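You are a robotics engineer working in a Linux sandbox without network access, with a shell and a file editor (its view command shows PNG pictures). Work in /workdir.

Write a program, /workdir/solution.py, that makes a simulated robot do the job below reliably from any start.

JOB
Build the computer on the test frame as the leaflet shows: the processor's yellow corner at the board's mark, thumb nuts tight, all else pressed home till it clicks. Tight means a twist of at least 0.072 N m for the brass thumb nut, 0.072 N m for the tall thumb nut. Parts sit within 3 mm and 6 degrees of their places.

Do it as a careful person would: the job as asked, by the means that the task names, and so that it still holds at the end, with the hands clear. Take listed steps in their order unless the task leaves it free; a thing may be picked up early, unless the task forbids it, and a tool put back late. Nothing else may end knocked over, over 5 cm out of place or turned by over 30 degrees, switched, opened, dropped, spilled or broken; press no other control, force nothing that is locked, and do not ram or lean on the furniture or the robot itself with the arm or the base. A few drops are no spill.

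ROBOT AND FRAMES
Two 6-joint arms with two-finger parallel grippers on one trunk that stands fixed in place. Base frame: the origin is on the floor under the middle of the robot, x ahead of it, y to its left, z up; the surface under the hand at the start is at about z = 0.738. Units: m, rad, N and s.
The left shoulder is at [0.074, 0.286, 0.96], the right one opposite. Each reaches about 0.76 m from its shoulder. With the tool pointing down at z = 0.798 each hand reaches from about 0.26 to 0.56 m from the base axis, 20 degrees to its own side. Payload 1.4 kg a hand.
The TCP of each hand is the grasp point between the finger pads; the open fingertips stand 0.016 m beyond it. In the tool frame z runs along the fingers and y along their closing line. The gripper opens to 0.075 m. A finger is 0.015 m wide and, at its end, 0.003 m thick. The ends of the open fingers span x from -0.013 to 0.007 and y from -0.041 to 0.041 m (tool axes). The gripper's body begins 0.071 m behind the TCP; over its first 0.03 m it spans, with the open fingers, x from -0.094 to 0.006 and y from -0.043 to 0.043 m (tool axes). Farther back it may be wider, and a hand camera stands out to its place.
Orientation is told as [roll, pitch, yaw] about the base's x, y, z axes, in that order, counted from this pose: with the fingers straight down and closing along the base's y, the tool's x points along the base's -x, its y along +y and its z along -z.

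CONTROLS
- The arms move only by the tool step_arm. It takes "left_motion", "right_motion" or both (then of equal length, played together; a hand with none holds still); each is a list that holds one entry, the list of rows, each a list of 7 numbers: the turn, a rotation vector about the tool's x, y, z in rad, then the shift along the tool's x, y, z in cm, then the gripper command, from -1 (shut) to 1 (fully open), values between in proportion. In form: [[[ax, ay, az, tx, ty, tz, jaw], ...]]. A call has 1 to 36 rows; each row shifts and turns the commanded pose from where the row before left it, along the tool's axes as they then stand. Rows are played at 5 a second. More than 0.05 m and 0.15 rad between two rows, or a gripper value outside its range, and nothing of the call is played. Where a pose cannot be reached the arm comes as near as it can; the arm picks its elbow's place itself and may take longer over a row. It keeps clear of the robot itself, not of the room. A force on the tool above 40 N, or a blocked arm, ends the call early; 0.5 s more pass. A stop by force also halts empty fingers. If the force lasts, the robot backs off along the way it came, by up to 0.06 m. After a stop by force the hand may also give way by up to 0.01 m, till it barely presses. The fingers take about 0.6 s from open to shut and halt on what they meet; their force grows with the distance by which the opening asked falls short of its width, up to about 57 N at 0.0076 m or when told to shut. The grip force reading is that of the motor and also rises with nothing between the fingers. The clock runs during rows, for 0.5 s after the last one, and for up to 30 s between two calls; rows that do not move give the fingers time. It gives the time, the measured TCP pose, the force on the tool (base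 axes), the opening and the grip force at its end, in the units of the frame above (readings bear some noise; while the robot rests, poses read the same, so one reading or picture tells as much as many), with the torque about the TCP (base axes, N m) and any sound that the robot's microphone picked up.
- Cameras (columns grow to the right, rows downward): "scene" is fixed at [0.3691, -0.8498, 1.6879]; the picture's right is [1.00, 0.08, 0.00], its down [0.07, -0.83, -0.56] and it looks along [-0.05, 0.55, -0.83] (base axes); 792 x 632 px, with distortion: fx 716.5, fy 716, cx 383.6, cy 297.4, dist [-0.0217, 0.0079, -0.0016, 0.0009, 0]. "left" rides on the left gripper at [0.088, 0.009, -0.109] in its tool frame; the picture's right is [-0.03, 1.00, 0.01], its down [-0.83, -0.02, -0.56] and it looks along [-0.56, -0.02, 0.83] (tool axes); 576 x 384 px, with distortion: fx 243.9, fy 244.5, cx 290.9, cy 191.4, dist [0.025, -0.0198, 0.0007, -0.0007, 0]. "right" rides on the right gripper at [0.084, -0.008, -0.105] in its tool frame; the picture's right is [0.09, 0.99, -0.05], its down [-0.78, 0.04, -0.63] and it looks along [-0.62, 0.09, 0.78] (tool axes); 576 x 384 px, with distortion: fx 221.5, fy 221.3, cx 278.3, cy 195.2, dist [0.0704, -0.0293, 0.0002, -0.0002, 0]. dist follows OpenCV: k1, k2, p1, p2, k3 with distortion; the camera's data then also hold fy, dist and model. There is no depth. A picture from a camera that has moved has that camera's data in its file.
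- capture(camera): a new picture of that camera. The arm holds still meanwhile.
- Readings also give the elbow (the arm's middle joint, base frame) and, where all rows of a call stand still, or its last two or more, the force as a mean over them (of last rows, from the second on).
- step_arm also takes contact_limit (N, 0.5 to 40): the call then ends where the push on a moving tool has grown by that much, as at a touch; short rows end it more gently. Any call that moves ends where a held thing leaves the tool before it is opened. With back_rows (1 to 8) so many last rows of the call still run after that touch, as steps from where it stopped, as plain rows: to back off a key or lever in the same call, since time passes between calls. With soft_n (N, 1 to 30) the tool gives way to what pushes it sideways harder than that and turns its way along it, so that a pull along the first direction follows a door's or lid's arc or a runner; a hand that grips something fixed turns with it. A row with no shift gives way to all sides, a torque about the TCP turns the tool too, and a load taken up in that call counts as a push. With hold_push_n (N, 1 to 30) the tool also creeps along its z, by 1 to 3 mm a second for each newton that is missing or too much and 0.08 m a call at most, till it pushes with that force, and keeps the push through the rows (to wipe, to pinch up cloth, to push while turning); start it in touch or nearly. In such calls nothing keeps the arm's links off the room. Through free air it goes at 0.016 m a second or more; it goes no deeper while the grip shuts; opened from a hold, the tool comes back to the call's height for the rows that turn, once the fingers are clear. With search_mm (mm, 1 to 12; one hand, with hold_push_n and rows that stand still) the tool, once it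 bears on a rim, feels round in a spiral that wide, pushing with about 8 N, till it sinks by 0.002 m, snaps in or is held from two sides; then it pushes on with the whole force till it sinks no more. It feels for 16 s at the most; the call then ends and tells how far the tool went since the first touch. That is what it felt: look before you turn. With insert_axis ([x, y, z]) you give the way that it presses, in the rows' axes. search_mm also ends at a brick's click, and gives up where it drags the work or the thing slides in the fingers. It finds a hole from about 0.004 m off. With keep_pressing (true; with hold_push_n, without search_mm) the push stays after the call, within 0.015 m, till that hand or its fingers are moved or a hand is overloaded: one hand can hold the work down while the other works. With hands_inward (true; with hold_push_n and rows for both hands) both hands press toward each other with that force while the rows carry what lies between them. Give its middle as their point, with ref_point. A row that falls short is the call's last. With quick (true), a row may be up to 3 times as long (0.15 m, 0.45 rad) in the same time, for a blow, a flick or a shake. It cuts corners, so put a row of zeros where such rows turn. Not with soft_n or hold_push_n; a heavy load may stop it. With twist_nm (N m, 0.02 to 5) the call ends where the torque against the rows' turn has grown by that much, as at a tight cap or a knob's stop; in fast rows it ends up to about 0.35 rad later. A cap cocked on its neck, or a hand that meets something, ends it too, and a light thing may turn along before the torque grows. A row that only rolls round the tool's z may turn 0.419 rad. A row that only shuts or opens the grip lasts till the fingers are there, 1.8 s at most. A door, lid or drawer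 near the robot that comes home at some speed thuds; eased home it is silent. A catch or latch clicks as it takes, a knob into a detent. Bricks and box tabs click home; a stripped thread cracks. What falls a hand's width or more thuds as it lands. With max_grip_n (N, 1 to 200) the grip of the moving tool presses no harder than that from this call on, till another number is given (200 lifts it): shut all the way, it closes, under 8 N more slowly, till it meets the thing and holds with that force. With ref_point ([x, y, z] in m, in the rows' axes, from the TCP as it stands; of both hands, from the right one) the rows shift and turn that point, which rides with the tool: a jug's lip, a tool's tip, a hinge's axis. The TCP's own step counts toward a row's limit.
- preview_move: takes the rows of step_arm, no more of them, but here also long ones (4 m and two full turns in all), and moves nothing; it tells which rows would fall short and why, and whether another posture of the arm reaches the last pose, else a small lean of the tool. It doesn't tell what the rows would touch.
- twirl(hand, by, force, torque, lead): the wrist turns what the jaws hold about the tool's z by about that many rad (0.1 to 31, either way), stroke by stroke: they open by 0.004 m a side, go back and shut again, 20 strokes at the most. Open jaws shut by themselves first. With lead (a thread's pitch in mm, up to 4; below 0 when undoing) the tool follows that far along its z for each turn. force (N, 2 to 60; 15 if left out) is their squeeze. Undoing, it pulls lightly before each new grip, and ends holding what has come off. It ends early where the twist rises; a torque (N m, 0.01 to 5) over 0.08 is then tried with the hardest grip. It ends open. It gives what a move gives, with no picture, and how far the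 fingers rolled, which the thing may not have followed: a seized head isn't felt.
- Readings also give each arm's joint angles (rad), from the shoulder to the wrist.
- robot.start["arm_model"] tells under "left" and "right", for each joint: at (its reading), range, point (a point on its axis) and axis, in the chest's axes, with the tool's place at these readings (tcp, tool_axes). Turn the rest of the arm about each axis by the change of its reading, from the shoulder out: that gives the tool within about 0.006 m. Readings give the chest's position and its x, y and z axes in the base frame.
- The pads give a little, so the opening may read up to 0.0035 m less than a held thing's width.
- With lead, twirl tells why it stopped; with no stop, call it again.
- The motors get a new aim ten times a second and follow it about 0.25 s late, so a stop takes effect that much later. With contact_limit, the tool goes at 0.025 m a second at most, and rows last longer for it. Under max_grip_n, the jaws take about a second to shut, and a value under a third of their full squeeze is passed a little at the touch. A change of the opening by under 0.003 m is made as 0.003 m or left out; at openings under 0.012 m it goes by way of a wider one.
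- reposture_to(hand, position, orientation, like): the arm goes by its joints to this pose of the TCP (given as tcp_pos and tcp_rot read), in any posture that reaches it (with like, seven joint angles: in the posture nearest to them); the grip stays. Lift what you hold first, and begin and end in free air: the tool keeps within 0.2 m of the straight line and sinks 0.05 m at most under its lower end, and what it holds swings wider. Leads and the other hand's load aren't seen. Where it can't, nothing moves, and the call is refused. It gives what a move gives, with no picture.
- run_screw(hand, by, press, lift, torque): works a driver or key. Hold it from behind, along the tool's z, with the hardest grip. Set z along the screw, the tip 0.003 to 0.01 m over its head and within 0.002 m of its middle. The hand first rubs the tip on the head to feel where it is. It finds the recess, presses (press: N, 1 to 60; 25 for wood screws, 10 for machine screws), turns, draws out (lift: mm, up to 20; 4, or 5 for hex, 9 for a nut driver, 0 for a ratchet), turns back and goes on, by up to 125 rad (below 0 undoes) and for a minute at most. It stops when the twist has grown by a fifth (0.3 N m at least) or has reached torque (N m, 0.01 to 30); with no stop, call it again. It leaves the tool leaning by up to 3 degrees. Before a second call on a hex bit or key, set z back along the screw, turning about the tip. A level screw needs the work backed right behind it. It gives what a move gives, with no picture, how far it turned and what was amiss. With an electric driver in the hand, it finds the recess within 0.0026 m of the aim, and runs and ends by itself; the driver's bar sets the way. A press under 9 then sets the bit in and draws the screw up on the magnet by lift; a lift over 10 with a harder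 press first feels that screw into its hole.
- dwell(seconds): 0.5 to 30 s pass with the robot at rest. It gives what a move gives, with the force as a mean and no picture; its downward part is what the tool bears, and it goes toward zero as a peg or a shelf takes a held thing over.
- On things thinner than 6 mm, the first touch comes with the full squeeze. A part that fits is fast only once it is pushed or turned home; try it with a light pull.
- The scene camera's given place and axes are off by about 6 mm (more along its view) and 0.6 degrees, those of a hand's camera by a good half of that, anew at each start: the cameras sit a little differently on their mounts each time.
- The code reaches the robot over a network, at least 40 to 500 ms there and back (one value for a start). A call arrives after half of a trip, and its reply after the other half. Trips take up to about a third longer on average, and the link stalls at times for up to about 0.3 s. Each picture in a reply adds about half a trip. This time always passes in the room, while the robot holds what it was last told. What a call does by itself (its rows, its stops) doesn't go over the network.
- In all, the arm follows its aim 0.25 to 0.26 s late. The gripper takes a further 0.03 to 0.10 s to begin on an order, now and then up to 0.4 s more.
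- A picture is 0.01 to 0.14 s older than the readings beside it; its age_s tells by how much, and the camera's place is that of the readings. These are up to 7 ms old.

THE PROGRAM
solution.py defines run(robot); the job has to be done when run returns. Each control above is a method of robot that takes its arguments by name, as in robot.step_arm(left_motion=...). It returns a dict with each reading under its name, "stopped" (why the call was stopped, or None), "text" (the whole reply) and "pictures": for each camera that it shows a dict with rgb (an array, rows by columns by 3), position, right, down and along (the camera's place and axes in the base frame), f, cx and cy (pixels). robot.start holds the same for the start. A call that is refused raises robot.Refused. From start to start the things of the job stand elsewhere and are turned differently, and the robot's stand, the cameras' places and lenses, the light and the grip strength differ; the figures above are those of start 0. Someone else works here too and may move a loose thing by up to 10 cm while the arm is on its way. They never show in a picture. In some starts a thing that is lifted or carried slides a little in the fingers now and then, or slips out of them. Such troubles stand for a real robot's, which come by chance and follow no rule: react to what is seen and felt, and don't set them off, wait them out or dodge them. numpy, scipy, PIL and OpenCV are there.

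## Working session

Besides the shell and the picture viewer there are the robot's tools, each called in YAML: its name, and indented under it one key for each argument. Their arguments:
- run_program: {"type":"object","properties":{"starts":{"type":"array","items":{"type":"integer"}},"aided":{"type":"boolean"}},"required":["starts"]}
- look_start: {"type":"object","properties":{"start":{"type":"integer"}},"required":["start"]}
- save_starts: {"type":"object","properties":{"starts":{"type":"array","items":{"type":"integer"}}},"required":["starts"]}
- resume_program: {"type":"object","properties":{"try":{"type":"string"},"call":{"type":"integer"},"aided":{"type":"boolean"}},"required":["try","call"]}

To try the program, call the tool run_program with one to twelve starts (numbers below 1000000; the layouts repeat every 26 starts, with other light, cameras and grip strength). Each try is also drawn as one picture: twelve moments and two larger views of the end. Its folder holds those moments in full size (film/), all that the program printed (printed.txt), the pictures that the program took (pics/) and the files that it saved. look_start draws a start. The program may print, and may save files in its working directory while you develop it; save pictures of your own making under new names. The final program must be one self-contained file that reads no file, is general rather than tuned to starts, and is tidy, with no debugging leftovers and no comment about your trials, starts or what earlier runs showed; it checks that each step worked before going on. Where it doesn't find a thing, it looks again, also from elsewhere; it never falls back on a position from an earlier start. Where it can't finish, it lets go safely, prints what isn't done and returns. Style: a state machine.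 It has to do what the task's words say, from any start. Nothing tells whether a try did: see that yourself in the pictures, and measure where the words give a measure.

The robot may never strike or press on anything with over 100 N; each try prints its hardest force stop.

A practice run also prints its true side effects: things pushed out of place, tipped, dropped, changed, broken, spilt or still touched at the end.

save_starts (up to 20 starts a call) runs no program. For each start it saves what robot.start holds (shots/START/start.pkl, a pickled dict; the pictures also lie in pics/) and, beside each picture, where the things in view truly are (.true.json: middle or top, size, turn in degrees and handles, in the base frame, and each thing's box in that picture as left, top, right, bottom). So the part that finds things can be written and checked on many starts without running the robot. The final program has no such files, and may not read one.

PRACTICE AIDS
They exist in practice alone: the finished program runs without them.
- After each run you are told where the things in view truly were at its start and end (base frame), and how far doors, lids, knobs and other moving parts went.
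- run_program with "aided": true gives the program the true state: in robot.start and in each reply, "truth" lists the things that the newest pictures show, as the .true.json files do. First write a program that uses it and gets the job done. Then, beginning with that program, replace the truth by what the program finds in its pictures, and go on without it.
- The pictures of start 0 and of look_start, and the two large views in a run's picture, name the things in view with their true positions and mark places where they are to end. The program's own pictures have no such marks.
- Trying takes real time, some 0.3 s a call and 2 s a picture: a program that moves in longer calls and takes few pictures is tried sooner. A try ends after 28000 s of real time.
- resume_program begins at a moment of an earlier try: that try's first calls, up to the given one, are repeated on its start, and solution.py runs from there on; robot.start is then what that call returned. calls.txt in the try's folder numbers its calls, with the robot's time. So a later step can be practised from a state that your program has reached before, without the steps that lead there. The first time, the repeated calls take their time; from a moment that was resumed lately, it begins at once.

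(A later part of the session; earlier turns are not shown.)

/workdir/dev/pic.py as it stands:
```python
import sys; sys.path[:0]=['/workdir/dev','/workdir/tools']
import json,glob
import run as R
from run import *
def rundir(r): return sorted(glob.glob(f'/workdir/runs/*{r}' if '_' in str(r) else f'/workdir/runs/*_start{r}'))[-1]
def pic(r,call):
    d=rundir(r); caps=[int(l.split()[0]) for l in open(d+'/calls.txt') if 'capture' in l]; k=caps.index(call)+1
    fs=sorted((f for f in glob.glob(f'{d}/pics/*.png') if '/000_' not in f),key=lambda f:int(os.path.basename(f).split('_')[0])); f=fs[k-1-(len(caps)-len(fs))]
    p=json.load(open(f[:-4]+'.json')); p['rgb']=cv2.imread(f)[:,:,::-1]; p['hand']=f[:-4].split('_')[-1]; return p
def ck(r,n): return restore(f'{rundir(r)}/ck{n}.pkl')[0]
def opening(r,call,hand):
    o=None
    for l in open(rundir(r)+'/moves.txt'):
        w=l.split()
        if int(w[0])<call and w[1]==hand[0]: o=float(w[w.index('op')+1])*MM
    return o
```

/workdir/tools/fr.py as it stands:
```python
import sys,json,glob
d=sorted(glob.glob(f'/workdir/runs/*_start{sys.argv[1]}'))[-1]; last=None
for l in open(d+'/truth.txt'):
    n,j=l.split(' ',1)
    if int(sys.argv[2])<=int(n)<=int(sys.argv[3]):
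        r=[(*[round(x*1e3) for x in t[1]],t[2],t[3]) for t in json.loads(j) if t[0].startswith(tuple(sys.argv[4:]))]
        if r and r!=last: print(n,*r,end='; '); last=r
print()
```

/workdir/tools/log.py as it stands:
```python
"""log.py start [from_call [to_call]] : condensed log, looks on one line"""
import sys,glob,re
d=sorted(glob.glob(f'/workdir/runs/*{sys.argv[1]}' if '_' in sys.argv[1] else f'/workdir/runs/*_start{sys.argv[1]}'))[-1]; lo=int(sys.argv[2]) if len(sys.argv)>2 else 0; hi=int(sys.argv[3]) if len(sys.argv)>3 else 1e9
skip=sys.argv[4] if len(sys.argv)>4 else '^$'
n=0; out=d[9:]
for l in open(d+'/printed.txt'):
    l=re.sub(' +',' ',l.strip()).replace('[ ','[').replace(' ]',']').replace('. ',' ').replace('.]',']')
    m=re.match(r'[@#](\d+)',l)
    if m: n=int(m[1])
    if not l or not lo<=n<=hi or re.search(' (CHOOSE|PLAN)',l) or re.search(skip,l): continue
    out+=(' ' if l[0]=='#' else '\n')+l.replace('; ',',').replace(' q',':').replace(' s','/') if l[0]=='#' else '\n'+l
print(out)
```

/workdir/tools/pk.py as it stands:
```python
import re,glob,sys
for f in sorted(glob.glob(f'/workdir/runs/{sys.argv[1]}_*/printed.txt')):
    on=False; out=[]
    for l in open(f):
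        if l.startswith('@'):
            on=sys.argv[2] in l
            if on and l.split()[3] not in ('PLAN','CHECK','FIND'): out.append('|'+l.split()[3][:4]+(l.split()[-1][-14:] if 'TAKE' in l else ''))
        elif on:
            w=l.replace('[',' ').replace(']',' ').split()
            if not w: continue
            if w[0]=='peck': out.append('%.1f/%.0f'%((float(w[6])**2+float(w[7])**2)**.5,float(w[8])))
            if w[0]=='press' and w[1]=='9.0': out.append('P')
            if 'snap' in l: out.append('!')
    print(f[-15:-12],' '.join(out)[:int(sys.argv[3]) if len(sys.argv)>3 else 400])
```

View /workdir/v/a.png

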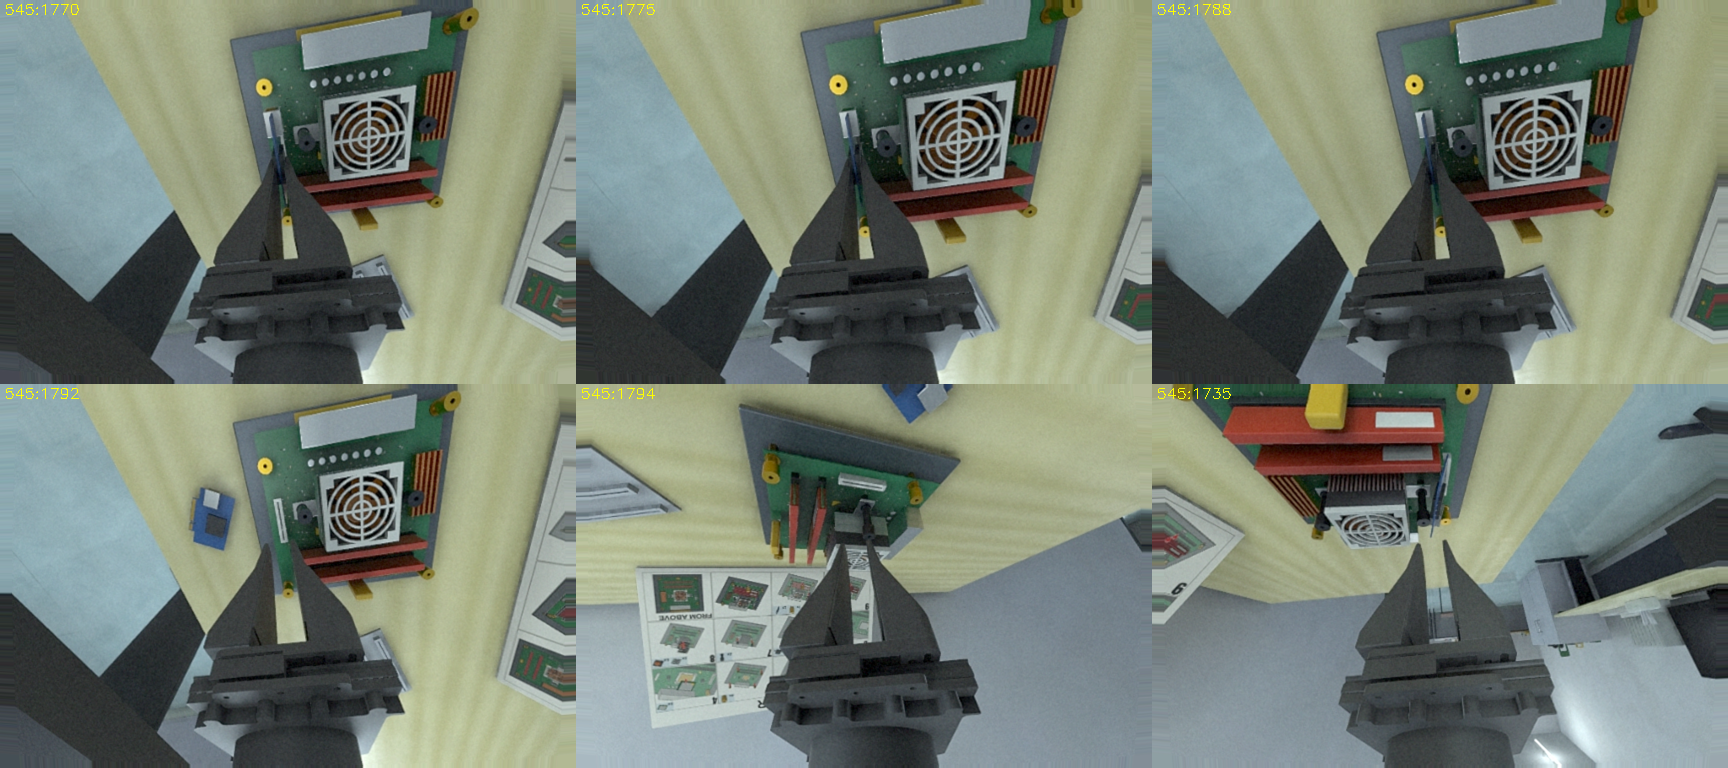

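```bash
cd /workdir && rm -f v/a.png; sed -n 1,40p tools/o.py | head -60; cat src/h_world.py
```

```text
"""o.py cols scale run:call[:x,y,half] ... -> v/a.png"""
import sys,glob,cv2,numpy as np
c,s=int(sys.argv[1]),float(sys.argv[2]); ims=[]
for a in sys.argv[3:]:
    r,n,*k=a.split(':'); d=sorted(glob.glob(f'/workdir/runs/*{r}' if '_' in r else f'/workdir/runs/*_start{r}'))[-1]; im=cv2.imread(f'{d}/o{int(n):03d}.jpg')
    if k: x,y,h=map(int,k[0].split(',')); im=cv2.getRectSubPix(im,(3*h,2*h),(x,y))
    im=cv2.resize(im,(int(576*s),int(384*s)),interpolation=cv2.INTER_AREA); cv2.putText(im,f'{r}:{n}',(4,14),0,.5,(0,255,255),1); ims.append(im)
while len(ims)%c: ims.append(ims[0]*0)
cv2.imwrite('/workdir/v/a.png',np.vstack([np.hstack(ims[i:i+c]) for i in range(0,len(ims),c)]))


# ---------------------------------------------------------------------------------------------
# What is known of the things on the table, kept up to date from the hands' pictures
# ---------------------------------------------------------------------------------------------

class Thing:
    """A part whose pose is kept against its parent: the table, an arm or another thing. No parent: not found."""

    def __init__(self, world, kind):
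        self.world, self.kind, self.guise = world, kind, kind
        self.parent, self.grasp, self.hint, self.home, self.seated = None, None, None, None, False
        self.pose = UnknownPose(world.belief, np.eye(4), 0.0)
        self.evidence, self.looks, self.failures = np.zeros(len(kind.lookalikes)), 0, collections.Counter()
        self.wobble, self.denied = kind.wobble, False

    def support(self):
        if self.parent is None:
            raise Setback(f"the {self.kind.name} has been lost from sight")
        return self.parent

    def placed(self):
        return self.support().placed() @ self.pose.placed()

    @property
    def T(self):
        return self.support().T @ self.pose.T

    @property
    def found(self):
        return self.parent.found if isinstance(self.parent, Thing) else self.parent is not None

    @property
    def shape(self):
        return self.kind.shape.scaled(self.world.size)

    @property
    def middle(self):
        return apply(self.T, self.shape.middle[None])[0]

    @property
    def lookalikes(self):
        return pose(self.kind.lookalikes[:, :3, :3], self.kind.lookalikes[:, :3, 3] * self.world.size)

    @property
    def certainty(self):
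        """How strong the evidence is that the part lies this way round."""
        return -self.evidence[1:].max(initial=-np.inf)

    def chain(self):
        """The things that carry this one, the lowest first, and then this one."""
        return [*(self.parent.chain() if isinstance(self.parent, Thing) else ()), self]

    def riders(self):
        return [thing for thing in self.world.things if thing.parent is self]

    def load(self):
        """This thing and all that moves with it."""
        return [thing for thing in self.world.known() if self in thing.chain()]

    def attach(self, parent, placed=None, covariance=0.0, seated=False):
        self.pose.assign(parent.placed().inverse() @ (placed or self.placed()), covariance)
        self.parent, self.seated = parent, seated

    def lose(self):
        """Forget the pose, but for a hint of where to look. The board takes on the guise of all that has been fitted to it."""
        for rider in self.riders() if self.kind is TRAY else ():
            rider.lose()
        if self.kind is BOARD and self.found and self.riders():
            places = {one: inverse(self.T) @ one.T for one in self.load()}
            self.guise = Kind("computer", [solid.moved(pose(T[:3, :3], T[:3, 3] / self.world.size)) for one, T in places.items()
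                                           for solid in one.kind.solids], wobble=self.kind.wobble)
        self.hint, self.parent = self.T if self.found else self.hint, None

    def last_place(self):
        """The place on the table under the hint."""
        return np.r_[apply(self.hint, self.shape.middle[None])[0, :2], self.world.level + 0.015]

    def relabel(self, turned):
        """Give the part other axes of its own, without moving it."""
        self.pose.assign(self.pose.placed() @ turned, 0.0)
        for rider in self.riders():
            rider.pose.assign(self.world.belief.certain(inverse(turned)) @ rider.pose.placed(), 0.0)

    def play(self, axes, degrees, millimetres):
        return play(self.T, axes, degrees, millimetres)

    def doubt(self, share):
        """Allow that the part has used some share of its freedom."""
        self.pose.loosen(share * self.freedom())
        self.looks = 0

    def freedom(self):
        """How the part may have moved unnoticed: sliding between the fingers, or on what it lies on."""
        if isinstance(self.parent, Arm):
            give = 0.4 if self.kind is MEMORY else 1.5
            return self.play(self.parent.T @ shift((0, 0, 0.01)), (give, 8, give), (3, 0.4, 3))
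        if self.seated:
            return self.play(shift(self.middle), 0.01, (0.15, 0.15, 0.01))
        tilt = 1.5 if isinstance(self.parent, Thing) else self.wobble
        return self.play(shift(self.middle), (tilt, tilt, 5), (4, 4, min(tilt, 1)))


def range_doubt(T, middle):
    """Covariance of what a camera tells poorly of a small, far thing at a pose: its distance and its slant."""
    ray = middle - inverse(T)[:3, 3]
    along, A = np.outer(unit(ray), unit(ray)), adjoint(shift(middle)) * (ray @ ray)
    return A @ np.block([[0.8 ** 2 * (np.eye(3) - along), 0 * along], [0 * along, 0.06 ** 2 * along]]) @ A.T


class World:
    def __init__(self, robot, kinds):
        self.belief = Belief()
        self.arms = [Arm(robot, hand, self.belief) for hand in SHOULDER]
        self.scale = Unknown(self.belief, [0.97], 0.04)
        self.table = UnknownPose(self.belief, shift((0, 0, 0.74)), spread(0, (0, 0, 8)))
        self.things = [Thing(self, kind) for kind in kinds]
        self.chart = None

    @property
    def size(self):
        return self.scale.value[0]

    @property
    def level(self):
        return self.table.T[2, 3]

    def sized(self, place):
        """A shift given in mm at full size."""
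        offset = np.array(place) * MM
        return Placed(shift(offset * self.size), np.outer(np.r_[0, 0, 0, offset], self.scale.J))

    def known(self, but=()):
        return [thing for thing in self.things if thing.found and thing not in but]

    def of_kind(self, *kinds):
        return [thing for thing in self.things if thing.kind in kinds]

    def held_by(self, arm):
        return next((thing for thing in self.things if thing.parent is arm), None)

    def other(self, arm):
        return self.arms[arm is self.arms[0]]

    def bodies(self, view, but=()):
        """Shapes and poses, in the camera's axes, of all that may show in a view."""
        eye = inverse(view.arm.T @ view.arm.mount.T)
        hands = [(shape, eye @ arm.T) for arm, shape in view.hands]
        return [*hands, (SHOULDER_BAR, eye), *[(thing.shape, eye @ thing.T) for thing in self.known(but)]]

    def look(self, arm):
        """A new picture, with the arms as they stand now."""
        view = View(arm.capture(), arm.tint, np.median(arm.woods, 0))
        arm.woods.append(view.wood)
        view.hands = [(copy.copy(one), Shape(finger_solids(one.opening) + palm_solids(one.opening))) for one in (arm, self.other(arm))]
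        view.arm = view.hands[0][0]
        return view

    def seen_from(self, view, placed):
        """A pose in the camera's axes. A kit that is larger than believed looks nearer."""
        seen = view.arm.camera().inverse() @ placed
        seen.J[3:] -= np.outer(seen.T[:3, 3] @ seen.T[:3, :3] / self.size, self.scale.J)
        return seen

    def reading(self, seen, fit):
        """A fit as a measurement for the filter."""
        damping = np.linalg.inv(self.belief.covariance(seen.J) + spread(2, 3)) * 0.1
        miss = to_twist(inverse(seen.T) @ fit.pose) + np.linalg.solve(fit.information + damping, fit.gradient)
        return seen.J, miss, fit.information / 4

    def learn(self, J, miss, information):
        self.belief.update(J, miss, information / max(1, self.belief.surprise(J, miss, information) / 14) ** 2)

    def see_fingers(self, view):
        """The fingers in a picture tell where the camera sits on the hand."""
        seen = view.arm.mount.placed().inverse()
        fit = Fit(view, Shape(finger_solids(view.arm.opening)), seen.T, self.belief.covariance(seen.J) + spread(0.3, 1),
                  [(Shape(palm_solids(view.arm.opening)), seen.T)], (12, 6, 3, 2))
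        self.last = fit, 0, 0  #DBG
        if fit.quality > 0.55:
            J, miss, information = self.reading(seen, fit)
            self.learn(J, miss, blunted(information, play(np.eye(4), shift((0, 0, 0.012)), 1.2, 0.4)))

    def tell_apart(self, view, thing, fit, doubt, others):
        """Add to the evidence on which way round a thing lies, and return the fit for the likeliest way."""
        fits = [fit] + [Fit(view, thing.shape, fit.pose @ turned, doubt, others, (5, 3, 2)) for turned in thing.lookalikes[1:]]
        thing.evidence += lookalike_evidence(view, thing.shape, [one.pose for one in fits], others)
        thing.evidence += [one.quality * min(fit.length, 150) for one in fits]
        best, ways = thing.evidence.argmax(), thing.lookalikes
        thing.relabel(ways[best])
        thing.evidence = thing.evidence[abs(ways[best] @ ways[:, None] - ways).sum((2, 3)).argmin(1)] - thing.evidence[best]
        return fits[best]

    def track(self, view, thing):
        """Refine a thing's pose. True: it is there; False: it is not; None: the view does not show its place."""
        held, freedom = isinstance(thing.parent, Arm), thing.freedom()
        seen, shape, others = self.seen_from(view, thing.placed()), thing.shape, self.bodies(view, [thing])
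        doubt = 2 * self.belief.covariance(seen.J) + spread(0.3, 0.5)
        fit = search(view, shape, seen.T, doubt, others)
        if fit.length < 15:
            return None
        if fit.quality < 0.55 or self.belief.surprise(*self.reading(seen, fit)) > 12:
            moved = search(view, shape, fit.pose, doubt + freedom, others)
            fit = moved if moved.quality > fit.quality + (0.1 if held else 0.02) else fit
        self.last = fit, self.belief.surprise(*self.reading(seen, fit)), self.reading(seen, fit)[1]  #DBG
        thing.denied = fit.quality + (0.4 * max(colour_match(view, shape, fit.pose, others), 0) if thing.kind in NUTS else 0) < 0.4
        if thing.denied:
            return False
        if not held and thing.certainty < 400:
            fit = self.tell_apart(view, thing, fit, doubt + 0.1 * freedom, others)
        J, miss, information = self.reading(self.seen_from(view, thing.placed()), fit)
        if held and view.arm.hand != thing.parent.hand:
            information = blunted(information, range_doubt(fit.pose, shape.middle))
        for share in (0.03, 0.2, 1, 4):
            if fit.quality > 0.5 and self.belief.surprise(J, miss, information) > 14:
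                thing.doubt(share)
        thing.looks = thing.looks + 1 if held else 1
        self.learn(J, miss, information / thing.looks ** 2)
        return True
```

```bash
cd /workdir && rm -f v/a.png; python tools/o.py 4 0.8 545:1862:275,150,40 545:1866:275,150,40 545:1868:275,150,40 545:1871:275,150,40 545:1698:275,150,40 545:1703:275,150,40 545:1770:275,150,40 545:1775:275,150,40 && cp v/a.png v/b.png; cat tools/raw.py; python tools/log.py 539 1720 1745 | cut -c1-300;  python tools/log.py 527 2380 2446 | cut -c1-300
```

```text
"""raw.py cols scale run:call[:x,y,half] ... (x,y,half in overlay pixels) -> v/a.png"""
import sys; sys.path[:0]=['/workdir/dev']
from pic import *
c,s=int(sys.argv[1]),float(sys.argv[2]); ims=[]
for a in sys.argv[3:]:
    r,n,*k=a.split(':'); im=cv2.resize(View(pic(r,int(n)),1,None).rgb[:,:,::-1].clip(0,255),None,fx=2,fy=2,interpolation=cv2.INTER_CUBIC); im=(255*(im.clip(0,255)/255)**.75).astype(np.uint8)
    if k: x,y,h=map(int,k[0].split(',')); im=cv2.getRectSubPix(im,(3*h,2*h),(x,y))
    im=cv2.resize(im,(int(576*s),int(384*s)),interpolation=cv2.INTER_AREA if im.shape[1]>576*s else cv2.INTER_CUBIC); cv2.putText(im,f'{r}:{n}',(4,14),0,.5,(0,255,255),1); ims.append(im)
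while len(ims)%c: ims.append(ims[0]*0)
cv2.imwrite('/workdir/v/a.png',np.vstack([np.hstack(ims[i:i+c]) for i in range(0,len(ims),c)]))
runs/072_start539 #1724 l netwo:61/1 #1725 r netwo:77/4
@1725 t3730 real4334 INSERT network card #1728 l mainb:67/2,test:83/3,netwo:55/7 #1730 l mainb:56/11,test:83/2,netwo:49/3 #1734 l mainb:54/4,test:79/5,netwo:51/3
peck 0.0 0.0 [7.5 9.8 -2 0.1 0.1 1.8]
press 9.0 [0.1 -0.1 -0.1] [5.1, -2.3, 13.2]
press 15.0 [0.2 -0.1 0.1] [1.3, -1.3, 16.3]
!! 1738 ['heard: snap']
press 20.0 [-1.4 0.6 -1.7] [1.7, -0.5, 19.5]
@1745 t3768 real4395 CHECK network card
@1745 t3768 real4395 TIDY network card
slide R 50.0 21.5 [-1.4 -25.9 -22.8] inf 0.7 3.9
@1745 t3768 real4395 SLIDE mainboard
runs/072_start527 #2380 l netwo:52/2 #2382 l netwo:56/2 #2384 l netwo:57/2 #2386 l netwo:57/2 #2391 l netwo:54/1 #2392 r netwo:61/3
@2392 t3824 real5544 INSERT network card #2395 l mainb:51/6,test:69/21,netwo:46/125 #2398 l mainb:55/2,test:61/9,netwo:41/89 #2401 l mainb:56/3,test:63/5,netwo:41/58
peck 0.0 0.0 [-2.1 4.8 -0.5 -0.3 0.3 8] #2404 l mainb:56/2,test:60/3,netwo:43/95
peck -0.0 0.0 [2 3.3 1.2 -0.3 0.5 8]
witness 5.0 #2408 r mainb:55/0,test:75/23,netwo:54/19 #2409 l mainb:55/2,test:62/12,netwo NO:40/48
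peck 0.0 -0.0 [2.2 7.8 -1.1 -0.6 0.3 8]
press 9.0 [0 0.2 0.1] [-9.4, -1.4, 10.0]
press 15.0 [0 -0.4 1] [-5.4, -1.6, 16.4]
press 20.0 [-0.1 0.1 1.6] [-6.3, -2.1, 20.5]
press 24.0 [-0.3 -0.3 1.4] [-5.5, -2.1, 23.3]
press 27.0 [-1.2 -0.8 -0.5] [4.7, 0.1, 27.5]
press 30.0 [-2.5 -1.2 -5.3] [4.4, 1.2, 30.9] #2420 r mainb:55/0,test:76/10,netwo:57/21 #2421 l mainb:56/7,test:61/6,netwo NO:30/20 #2426 r mainb:55/0,test:76/6,netwo:56/29 #2427 l mainb:53/1,test:64/8,netwo:44/1
peck 0.0 0.0 [-92.7 23.7 5.6 -3.2 -4.5 8.4] #2434 r mainb:55/0,test:76/6,netwo:58/3 #2435 l mainb:69/6,test:49/9,netwo:46/1
peck -0.0 -0.0 [9.7 8.4 1.1 0.1 1.5 1.9]
press 9.0 [0.4 -0.2 0.5] [-9.9, -3.7, 10.3]
press 15.0 [0.5 0 1.4] [8.0, 2.1, 15.4]
press 20.0 [0.5 -0.3 2.2] [-5.8, -2.5, 20.1]
!! 2440 ['heard: snap']
press 24.0 [-0.4 0.2 0.7] [-0.7, -1.1, 23.8]
@2446 t3901 real5705 CHECK network card
@2446 t3901 real5705 TIDY network card
slide R 35.0 49.8 [49.1 -68.5 55.8] inf 0.0 0.6
@2446 t3901 real5706 SLIDE slotted stand
```

View /workdir/v/a.png

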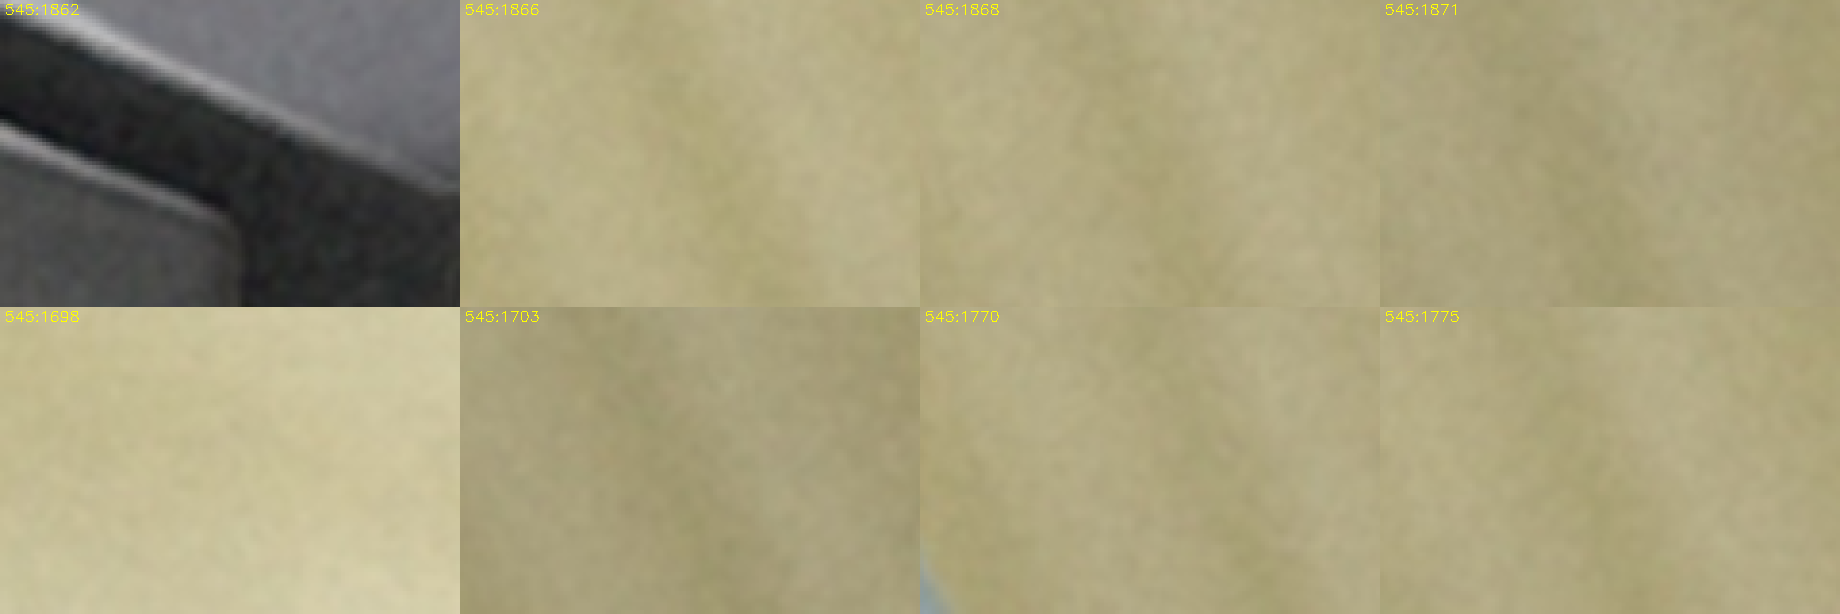

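```bash
cd /workdir && rm -f v/a.png; python tools/o.py 4 0.8 545:1862:550,290,90 545:1866:550,290,90 545:1868:550,290,90 545:1775:550,290,90 && cp v/a.png v/b.png; python tools/raw.py 4 0.8 545:1862:550,290,90 545:1866:550,290,90 545:1868:550,290,90 545:1775:550,290,90; python -c "
import cv2,numpy as np
cv2.imwrite('v/a.png',np.vstack([cv2.imread('v/b.png'),cv2.imread('v/a.png')]))"
```

```text
(no output)
```

View /workdir/v/a.png

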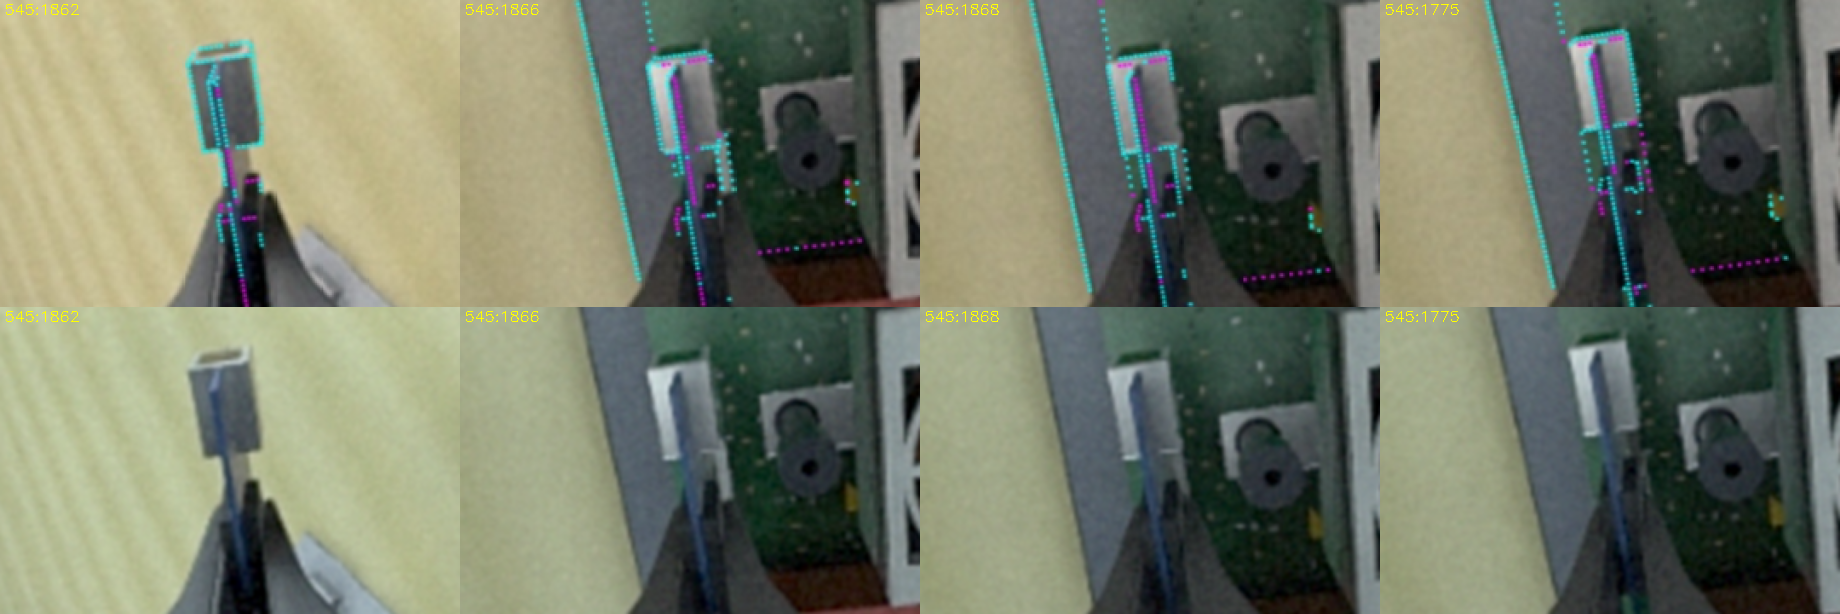

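```bash
cd /workdir && python tools/log.py 540 1030 1340 'RECOVER|guess|SEARCH' | cut -c1-250; python tools/fr.py 540 1030 1310 proce | tr ';' '\n' | awk '{k=$2$3$4$5$6; if (k!=p) printf "%s;", $0; p=k}' | cut -c1-2500
```

```text
runs/072_start540 #1036 r proce:82/2
@1036 t2016 real2417 TAKE processor 1.2 L20[0,0,1]= #1039 l mainb:66/8,heat:64/30,proce:77/3 #1044 l proce:77/1 #1049 l proce:76/3
take: the jaws stopped at 0.0 mm on the processor #1064 l mainb:73/14
found [402 0 742] up [0 -0 1] w1.05 c591
@1073 t2086 real2465 TAKE processor 2.1 L30[0,0,1]= #1076 l mainb:65/5,heat:66/17,proce:77/1 #1081 l proce:73/2 #1086 l proce:72/3
take: the jaws stopped at 0.0 mm on the processor #1099 l mainb:72/8
found [402 1 742] up [0 -0 1] w1.07 c583
@1109 t2170 real2518 TAKE processor 2.6 L20[-8,0,1]= #1112 l mainb:67/6,heat:63/7,proce:79/1 #1117 l proce:77/2 #1122 l proce:76/1
take: the jaws stopped at 0.0 mm on the processor #1136 l mainb:72/6
found [402 1 742] up [0 -0 1] w1.06 c578
@1145 t2253 real2568 TAKE processor 2.7 R40[0,0,1]= #1147 r mainb:61/3,heat -,proce:76/0 #1151 r proce:70/7 #1156 r proce:68/4 #1164 r proce:72/3 #1166 r proce NO:11/20
take: the processor does not sit in the fingers as it should
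!! 1167 ['stopped in row 1 (right hand): the held thing left the tool; the commanded pose is now the measured one'] #1175 r mainb:74/4
found [405 4 742] up [-0 0 1] w1.02 c491 #1187 l proce:69/2
@1187 t2351 real2627 TAKE processor 2.8 L20[8,0,1]= #1189 l mainb:66/3,heat:61/4,proce:78/1 #1194 l proce:76/4 #1199 l proce:72/1 #1207 l proce:70/1
!! 1208 ['stopped in row 3 (left hand): the held thing left the tool; the commanded pose is now the measured one']
take: the left arm was stopped: stopped in row 3 (left hand): the held thing left the tool; the commanded pose is now the measured one #1214 l mainb:70/6
found [408 1 742] up [0 0 1] w1.04 c590
@1224 t2414 real2674 TAKE processor 2.9 L30[8,0,1]= #1227 l mainb:67/3,heat:68/15,proce:77/1 #1232 l proce:72/3 #1237 l proce:71/3 #1245 l proce:71/0
!! 1246 ['stopped in row 4 (left hand): the held thing left the tool; the commanded pose is now the measured one']
take: the left arm was stopped: stopped in row 4 (left hand): the held thing left the tool; the commanded pose is now the measured one #1252 l mainb:72/24
found [409 -2 742] up [-0 -0 1] w1.06 c507
@1260 t2493 real2735 TAKE processor 3.1 L40[0,0,1]= #1262 l mainb:65/3,heat:60/6,proce:73/1 #1267 l proce:74/3 #1272 l proce:65/2 #1280 l proce:71/14
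!! 1281 ['stopped in row 3 (left hand): the held thing left the tool; the commanded pose is now the measured one']
take: the left arm was stopped: stopped in row 3 (left hand): the held thing left the tool; the commanded pose is now the measured one #1287 l mainb:72/7
found [410 -3 742] up [-0 -0 1] w1.07 c500
@1297 t2576 real2786 TAKE processor 3.6 L40[8,0,1]= #1300 l mainb:66/2,heat:61/6,proce:73/0 #1305 l proce:71/1 #1310 l proce:63/3 #1318 l proce:69/9 #1320 l proce:73/2
held [-2.1 -1.2 1.1] c500
@1320 t2621 real2806 INSERT processor #1322 l mainb:61/6,test:64/12,proce:69/2 #1327 l mainb:60/13,test:60/10,proce:63/2 #1330 l mainb:58/22,test:62/4,proce:63/31
peck 0.0 0.0 [-5 -68.6 -6.9 3.2 0.2 1.2] #1333 l mainb:60/12,test:62/5,proce:68/2
peck 0.0 0.0 [-3.5 -8.3 -0.3 1 0.2 -0.1]
@1336 t2645 real2838 CHECK processor
@1336 t2645 real2838 PRESS processor
presser L 20.0 0.0 0.9 #1338 l mainb:64/3,proce:72/1
rub [3.1 0.7 0.2]
rub [-2.3 1.3 1]
rub [-0.3 -0.2 0.1]
rub [-1.5 4.5 0.4]
rub [-1 -1.4 0.9]
rub [-1.2 1.1 -0.3]
rub [3.1 -1.1 -0.1]
rub [-3 0.8 0.8]
rub [-1.5 -0.4 -0.1]
1036 (399, -1, 742, 30.0, 0); 1064 (398, -1, 742, 30.0, 0); 1136 (398, 0, 742, 29.0, 0); 1164 (403, 2, 742, 28.0, 0); 1166 (402, 2, 742, 29.0, 0); 1207 (403, 1, 742, 28.0, 0); 1214 (404, -1, 742, 27.0, 0); 1245 (406, -4, 742, 26.0, 0); 1252 (406, -4, 742, 27.0, 0); 1280 (407, -6, 742, 27.0, 0); 1287 (406, -5, 742, 27.0, 0); ;
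```

```bash
cd /workdir && python tools/log.py 527 610 720 'RECOVER|guess|SEARCH' | cut -c1-190 | head -40; python tools/fr.py 527 628 720 brass | tr ';' '\n' | cut -c1-150 | head -14;  python tools/pk.py '072*527' brass 1200
```

```text
runs/072_start527 #616 r brass:70/1
@616 t1154 real1553 TAKE brass thumb nut 8.4 R55[0,0,14]= #618 r heat:65/7,proce:66/39,fan g:80/6,brass:79/0 #620 r brass:80/3 #622 r brass:78/2 #626 r brass:77/1 #628 r brass:77/0
held [0.1 -0.1 0.2] c539
@628 t1184 real1570 INSERT brass thumb nut #630 r mainb:60/8,test:75/7,brass:51/1 #632 r mainb:57/3,test:76/9,brass - #635 r mainb:53/4,test:77/10,brass -
peck 0.0 0.0 [3.9 -6.6 -0.3 1.3 0.5 9.5] #638 r mainb:56/11,test:78/9,brass -
peck 0.0 0.0 [4.8 -6.3 0.3 -0 0.2 9.5]
witness 4.0 #644 l mainb:61/1,test:80/4,brass:57/3 #645 r mainb:55/1,test:79/9,brass -
peck 0.0 0.0 [0.9 -6.3 0.8 -0.1 -0.6 8.4] #648 l mainb:61/0,test:79/4,brass:56/3 #649 r mainb:55/4,test:79/11,brass -
peck 0.0 0.0 [4.1 -4.8 -3.1 -0 -0.4 8.1] #652 l mainb:61/0,test:80/2,brass:57/3 #653 r mainb:55/18,test:77/15,brass -
peck 0.0 0.0 [5.6 -2.9 5.2 -0 0.9 9.6] #656 l mainb:61/1,test:80/2,brass:61/2 #657 r mainb:56/15,test:78/11,brass -
peck 0.0 0.0 [3.1 -6.7 -7.7 0.9 -0.7 7.4] #660 l mainb:61/1,test:81/2,brass:61/1 #661 r mainb:53/24,test:77/15,brass -
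peck -0.1 0.4 [7.1 -1.4 7.1 -3.4 0.9 9.6] #664 l mainb:61/0,test:80/1,brass:65/0 #665 r mainb:53/7,test:78/10,brass -
peck -0.6 -0.7 [-4.8 -13.7 -1.8 1.1 -0.4 9.5] #668 l mainb:61/0,test:80/1,brass:66/1 #669 r mainb:55/3,test:78/5,brass -
peck 1.3 0.4 [-7.1 -9.5 -2.3 2 0.2 9.4] #672 l mainb:61/0,test:80/1,brass:63/1 #673 r mainb:53/4,test:78/11,brass -
peck -1.4 0.2 [4.4 -9.2 -1.5 -0.1 0.8 9.4] #676 l mainb:60/0,test:80/1,brass:62/0 #677 r mainb:57/5,test:79/10,brass -
peck 0.0 0.0 [-6.8 -5.4 -1.1 -1 -1.3 7.8] #680 l mainb:61/0,test:80/1,brass:67/0 #681 r mainb:52/5,test:78/6,brass -
peck 0.8 1.2 [2.2 -6.3 -1.1 1 1.3 9.5] #684 l mainb:60/0,test:80/1,brass:57/1 #685 r mainb:55/14,test:76/13,brass -
peck -1.9 -0.9 [5.2 -12.1 4.1 -1.2 0.7 9.5] #688 l mainb:61/1,test:80/0,brass:64/0 #689 r mainb:57/2,test:76/11,brass -
peck 2.1 -0.0 [-17.1 -20.1 -4 1.5 -1.8 10.1] #692 l mainb:61/0,test:79/1,brass:64/1 #693 r mainb:57/18,test:78/13,brass -
peck -1.1 1.0 [4.7 5 2.6 -0.9 1.9 10] #696 l mainb:60/1,test:80/1,brass:62/1 #697 r mainb:61/5,test:79/14,brass -
peck 0.0 0.0 [-6.3 -7.7 -0.7 -0.4 -0.9 8.5] #700 l mainb:61/0,test:80/1,brass:69/0 #701 r mainb:58/2,test:78/12,brass -
peck 2.2 1.3 [-3.2 -9.5 1.6 2.3 1.9 9.9] #704 l mainb:60/0,test:81/1,brass:62/1 #705 r mainb:56/2,test:78/8,brass -
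peck -2.7 -0.3 [4.9 -12.5 -0.1 -2 1.1 9.7] #708 l mainb:61/0,test:80/1,brass:65/2 #709 r mainb:57/4,test:79/12,brass -
peck 1.7 -1.0 [0.9 -8.1 7.9 0.5 0.6 9.8] #712 l mainb:61/0,test:80/1,brass:60/4 #713 r mainb:57/28,test:80/13,brass -
peck 0.2 1.8 [-1.2 -3.9 -7.9 -0.4 -1 8] #716 l mainb:61/0,test:80/2,brass:62/1 #717 r mainb:59/15,test:79/15,brass -
peck 0.0 0.0 [-11.3 80.8 2.8 -1.1 -0.9 7.9] #720 l mainb:61/1,test:79/1,brass:71/1
628 (437, 86, 785, -145.0, 0) (475, 228, 785, 171.0, 0) (398, -101, 783, -149.0, 90) (617, 190, 785, 84.0, 0)
 630 (437, 86, 785, -145.0, 0) (475, 228, 785, 171.0, 0) (581, 69, 809, -141.0, 0) (617, 190, 785, 84.0, 0)
 632 (437, 86, 785, -145.0, 0) (475, 228, 785, 171.0, 0) (582, 67, 796, -142.0, 0) (617, 190, 785, 84.0, 0)
 635 (437, 86, 785, -145.0, 0) (475, 228, 785, 171.0, 0) (584, 69, 794, -142.0, 0) (617, 190, 785, 84.0, 0)
 638 (437, 86, 785, -145.0, 0) (475, 228, 785, 171.0, 0) (583, 69, 794, -142.0, 0) (617, 190, 785, 84.0, 0)
 644 (437, 86, 785, -145.0, 0) (475, 228, 785, 171.0, 0) (583, 68, 793, -142.0, 0) (617, 190, 785, 84.0, 0)
 648 (437, 86, 785, -145.0, 0) (475, 228, 785, 171.0, 0) (583, 68, 792, -142.0, 0) (617, 190, 785, 84.0, 0)
 652 (437, 86, 785, -145.0, 0) (475, 228, 785, 171.0, 0) (583, 70, 794, -142.0, 0) (617, 190, 785, 84.0, 0)
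 656 (437, 86, 785, -145.0, 0) (475, 228, 785, 171.0, 0) (584, 68, 792, -142.0, 0) (617, 190, 785, 84.0, 0)
 660 (437, 86, 785, -145.0, 0) (475, 228, 785, 171.0, 0) (581, 69, 794, -142.0, 0) (617, 190, 785, 84.0, 0)
 664 (437, 86, 785, -145.0, 0) (475, 228, 785, 171.0, 0) (586, 69, 794, -142.0, 1) (617, 190, 785, 84.0, 0)
 668 (437, 86, 785, -145.0, 0) (475, 228, 785, 171.0, 0) (587, 70, 794, -142.0, 1) (617, 190, 785, 84.0, 0)
 672 (437, 86, 785, -145.0, 0) (475, 228, 785, 171.0, 0) (584, 70, 794, -142.0, 0) (617, 190, 785, 84.0, 0)
 676 (437, 86, 785, -145.0, 0) (475, 228, 785, 171.0, 0) (584, 68, 792, -142.0, 1) (617, 190, 785, 84.0, 0)
```

```bash
cd /workdir && python tools/pk.py '072*' brass 1500 | sed 's/|TIGH//g'; python tools/log.py 527 0 1300 | grep "TAKE brass" | cut -c1-80; sed -n '/def exert/,/def strength/p' src/g_arm.py
```

```text
522 |TAKER-50[0,0,14]= |INSE 0.4/7 0.2/5  |TAKEL-50[0,0,14]= |INSE 3.1/1 3.4/10 8.5/2 4.8/11 3.2/11 1.5/10 0.1/4  |TAKE]_R55[0,0,14]= |SET_ |TAKER55[0,0,14]= |INSE 2.3/10 1.7/10 0.5/4  |TAKE]_L55[0,0,14]= |SET_ |TAKEL55[0,0,14]= |INSE 3.4/10 2.9/10 0.3/10 1.0/4 
524 |TAKER-40[0,0,14]= |INSE 0.8/4  |TAKEL55[0,0,14]= |INSE 2.5/10 1.9/9 0.0/4  |TAKE]_R55[0,0,14]= |SET_ |TAKER55[0,0,14]= |INSE 0.8/4  |TAKE]_L55[0,0,14]= |SET_ |TAKEL55[0,0,14]= |INSE 1.5/4 
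527 |TAKE_L-45[0,0,14]= |RECO |SEAR |TAKEL-50[0,0,14]= |INSE 0.2/4  |TAKEL-45[0,0,14]= |INSE 0.3/2  |TAKEL-45[0,0,14]= |INSE 3.0/9 0.8/3  |TAKE]_R55[0,0,14]= |SET_ |TAKER55[0,0,14]= |INSE 1.4/10 0.2/10 0.6/8 0.4/8 0.9/10 1.1/7 3.5/10 1.2/10 2.0/9 0.8/9 1.6/8 1.6/10 1.4/10 2.3/10 2.1/10 1.0/8 3.0/10 2.3/10 0.8/10 1.1/8 1.4/8 4.9/8 2.0/11 1.1/10 2.7/10 1.2/10 2.4/10 3.2/10 |RECO |SET_ |TAKER55[0,0,14]= |INSE 2.3/11 2.1/11 0.2/11 0.3/11 0.9/11 0.8/10 0.3/11 2.3/9 1.3/10 2.1/8 1.6/9 0.4/10 1.7/8 1.6/8 1.4/8 1.1/8 0.7/7 0.5/8 3.4/9 3.6/9 1.1/9 4.3/9 3.2/10 2.1/9 2.6/9 1.2/9 1.7/9 2.0/9 |RECO |INSE 3.3/12 1.7/12 1.6/10 0.5/8 1.4/8 0.4/8 1.1/8 0.6/9 2.0/9 1.3/9 0.4/9 3.2/9 2.3/9 2.1/9 2.9/9 0.9/9 3.0/9 2.3/10 1.4/9 1.7/9 1.3/10 5.8/6 2.2/9 4.3/9 2.5/9 0.7/8 3.7/9 1.7/10 |RECO |SET_ |TAKER55[0,0,14]= |INSE 2.9/9 0.7/7 0.2/7 0.6/7 0.6/7 0.1/7 0.3/7 0.1/7 0.6/6 0.1/7 0.2/7 0.4/7 0.8/7 2.6/9 8.5/1 2.6/10 3.6/9 2.1/4 
529 |TAKE_R-45[0,0,14]= |SET_ |TAKER-40[0,0,14]= |INSE 1.5/9 0.5/3  |TAKEL-45[0,0,14]= |INSE 2.6/12 2.2/12 0.9/10 0.3/11 0.4/10 2.3/10 2.1/11 2.1/4  |TAKER60[0,0,14]= |INSE 1.2/10 2.1/3  |TAKEL55[0,0,14]= |INSE 0.5/7 0.6/3 
532 |TAKER60[0,0,14]= |INSE 2.0/2  |TAKE_R-40[0,0,14]= |SET_ |TAKER-40[0,0,14]= |INSE 0.4/3  |TAKE]_L55[0,0,14]= |RECO |SEAR |TAKEL55[0,0,14]= |INSE 0.7/9 1.3/9 1.6/9 1.6/9 1.4/3  |RECO  |TAKE]_R55[0,0,14]= |SET_ |TAKER55[0,0,14]= |INSE 1.2/8 1.7/10 0.4/10 0.6/4  |RECO 
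533 |TAKEL-40[0,0,14]= |INSE 0.6/2  |TAKE_L-45[0,0,14]= |SET_ |TAKEL-45[0,0,14]= |INSE 2.1/1 |RECO |SEAR |TAKEL-50[0,0,14]= |INSE 2.3/9 0.1/3  |TAKER55[0,0,14]= |INSE 0.2/9 0.3/9 1.1/9 1.0/9 1.5/9 1.2/9 0.4/2  |RECO  |TAKE_L-40[0,0,14]= |SET_ |TAKEL-40[0,0,14]= |INSE 2.5/8 3.0/8 2.7/9 2.6/9 1.2/9 3.0/9 1.1/10 0.3/3 
534 |TAKEL-45[0,0,14]= |INSE 4.2/9 1.4/3  |TAKE_R-45[0,0,14]= |SET_ |TAKER-45[0,0,14]= |INSE 0.5/7 0.9/7 0.9/8 2.5/9 3.3/8 1.3/9 3.1/10 2.4/9 2.0/10 0.2/4  |TAKEL-45[0,0,14]= |INSE 1.4/9 0.2/4  |TAKER55[0,0,14]= |INSE 2.2/9 0.7/4 
538 |TAKEL55[0,0,14]= |INSE 2.3/10 0.7/3  |TAKEL-45[0,0,14]= |INSE 0.7/8 4.1/8 2.0/9 0.9/10 2.6/10 1.0/3  |TAKEL-45[0,0,14]= |INSE 1.0/11 0.6/11 1.8/11 0.8/11 0.5/11 0.2/11 2.4/11 0.1/4  |TAKEL55[0,0,14]= |INSE 0.6/10 2.3/10 2.7/9 2.8/10 1.4/9 2.1/9 2.5/9 1.6/9 1.3/9 2.9/10 1.7/10 3.8/10 2.7/9 2.1/10 3.9/10 1.3/10 2.2/9 1.6/9 1.8/9 1.4/3  |RECO 
539 |TAKEL-50[0,0,14]= |INSE 0.5/3  |TAKE_R-45[0,0,14]= |SET_ |TAKER-45[0,0,14]= |INSE 0.7/10 1.0/4  |TAKE]_L55[0,0,14]= |SET_ |TAKEL55[0,0,14]= |INSE 0.9/4  |TAKEL55[0,0,14]= |INSE 2.2/10 0.3/4  |RECO 
540 |TAKE_L-45[0,0,14]= |SET_ |TAKEL-45[0,0,14]= |INSE 0.7/8 2.2/8 4.1/9 1.1/9 0.7/9 0.6/9 1.2/2  |TAKE]_R55[0,0,14]= |SET_ |TAKE]_R55[0,0,14]= |SET_ |TAKER55[0,0,14]= |INSE 0.6/3  |RECO  |TAKE]_L55[0,0,14]= |SET_ |TAKEL55[0,0,14]= |INSE 1.8/9 0.3/3  |TAKE]_R55[0,0,14]= |SET_ |TAKER55[0,0,14]= |INSE 0.9/3 
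542 |TAKE_L-40[0,0,14]= |SET_ |TAKEL-45[0,0,14]= |INSE 0.8/0  |TAKEL55[0,0,14]= |INSE 0.5/3  |TAKE-50[0,0,14]=~7 |INSE 1.1/9 0.4/3  |RECO  |TAKE]_R55[0,0,14]= |SET_ |TAKER55[0,0,14]= |INSE 0.6/3  |RECO 
545 |TAKEL55[0,0,14]= |INSE 0.9/3  |TAKE_L-45[0,0,14]= |SET_ |TAKEL-40[0,0,14]= |INSE 0.6/2  |TAKEL55[0,0,14]= |INSE 0.7/3  |TAKE]_L55[0,0,14]= |SET_ |TAKEL55[0,0,14]= |INSE 1.6/10 0.9/3 
@99 t214 real529 TAKE brass thumb nut 5.0 L90[0,0,14]_L-45[0,0,14]= #101 l mainb
@115 t256 real590 TAKE brass thumb nut 2.2 L-50[0,0,14]= #117 l mainb:58/7,brass
@235 t470 real811 TAKE brass thumb nut 2.1 L-45[0,0,14]= #237 l mainb:63/8,stora
@375 t702 real1047 TAKE brass thumb nut 3.9 L-45[0,0,14]= #377 l mainb:62/3,stor
@592 t1100 real1508 TAKE brass thumb nut 11.3 R-90[0,0,14]_R55[0,0,14]= #596 r f
@616 t1154 real1553 TAKE brass thumb nut 8.4 R55[0,0,14]= #618 r heat:65/7,proce
@769 t1373 real1986 TAKE brass thumb nut 9.0 R55[0,0,14]= #771 r heat:64/2,proce
@1054 t1758 real2779 TAKE brass thumb nut 11.0 R55[0,0,14]= #1056 r heat:64/2,pr
    def exert(self, T, force, point, before=()):
        """Push with a force at a point, about a pose that is reached through some others."""
        commands, true = self.course(before)[0] if len(before) else [], self.angles(T)
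        self.effort = self.efforts(T, force, point - T[:3, 3])
        yielding = np.clip(3 * np.linalg.solve(jacobian(self.hand, true), np.r_[0, 0, 0, unit(force) @ T[:3, :3]]), -1, 1)
        self.send([*commands, self.readings(T, self.side) + self.bias + self.band(true) * yielding + self.effort / STIFFNESS])

    def haul(self, T, force):
        """Go straight to T, pushing with a force all the way."""
        self.send(self.course(straight(self.T, T, 0.005), force)[0])

    def relax(self):
        """Take the strain out of the joints, so that a jolt does not move them."""
        self.effort = np.zeros(6)
        self.send([self.q + self.bias])

    def grip(self, opening, squeeze=200):
        self.jaws, self.squeeze = float(np.clip(opening, 0, FULL_OPENING)), squeeze
        self.weight *= not opening
        self.send([self.q + self.lead()])
```

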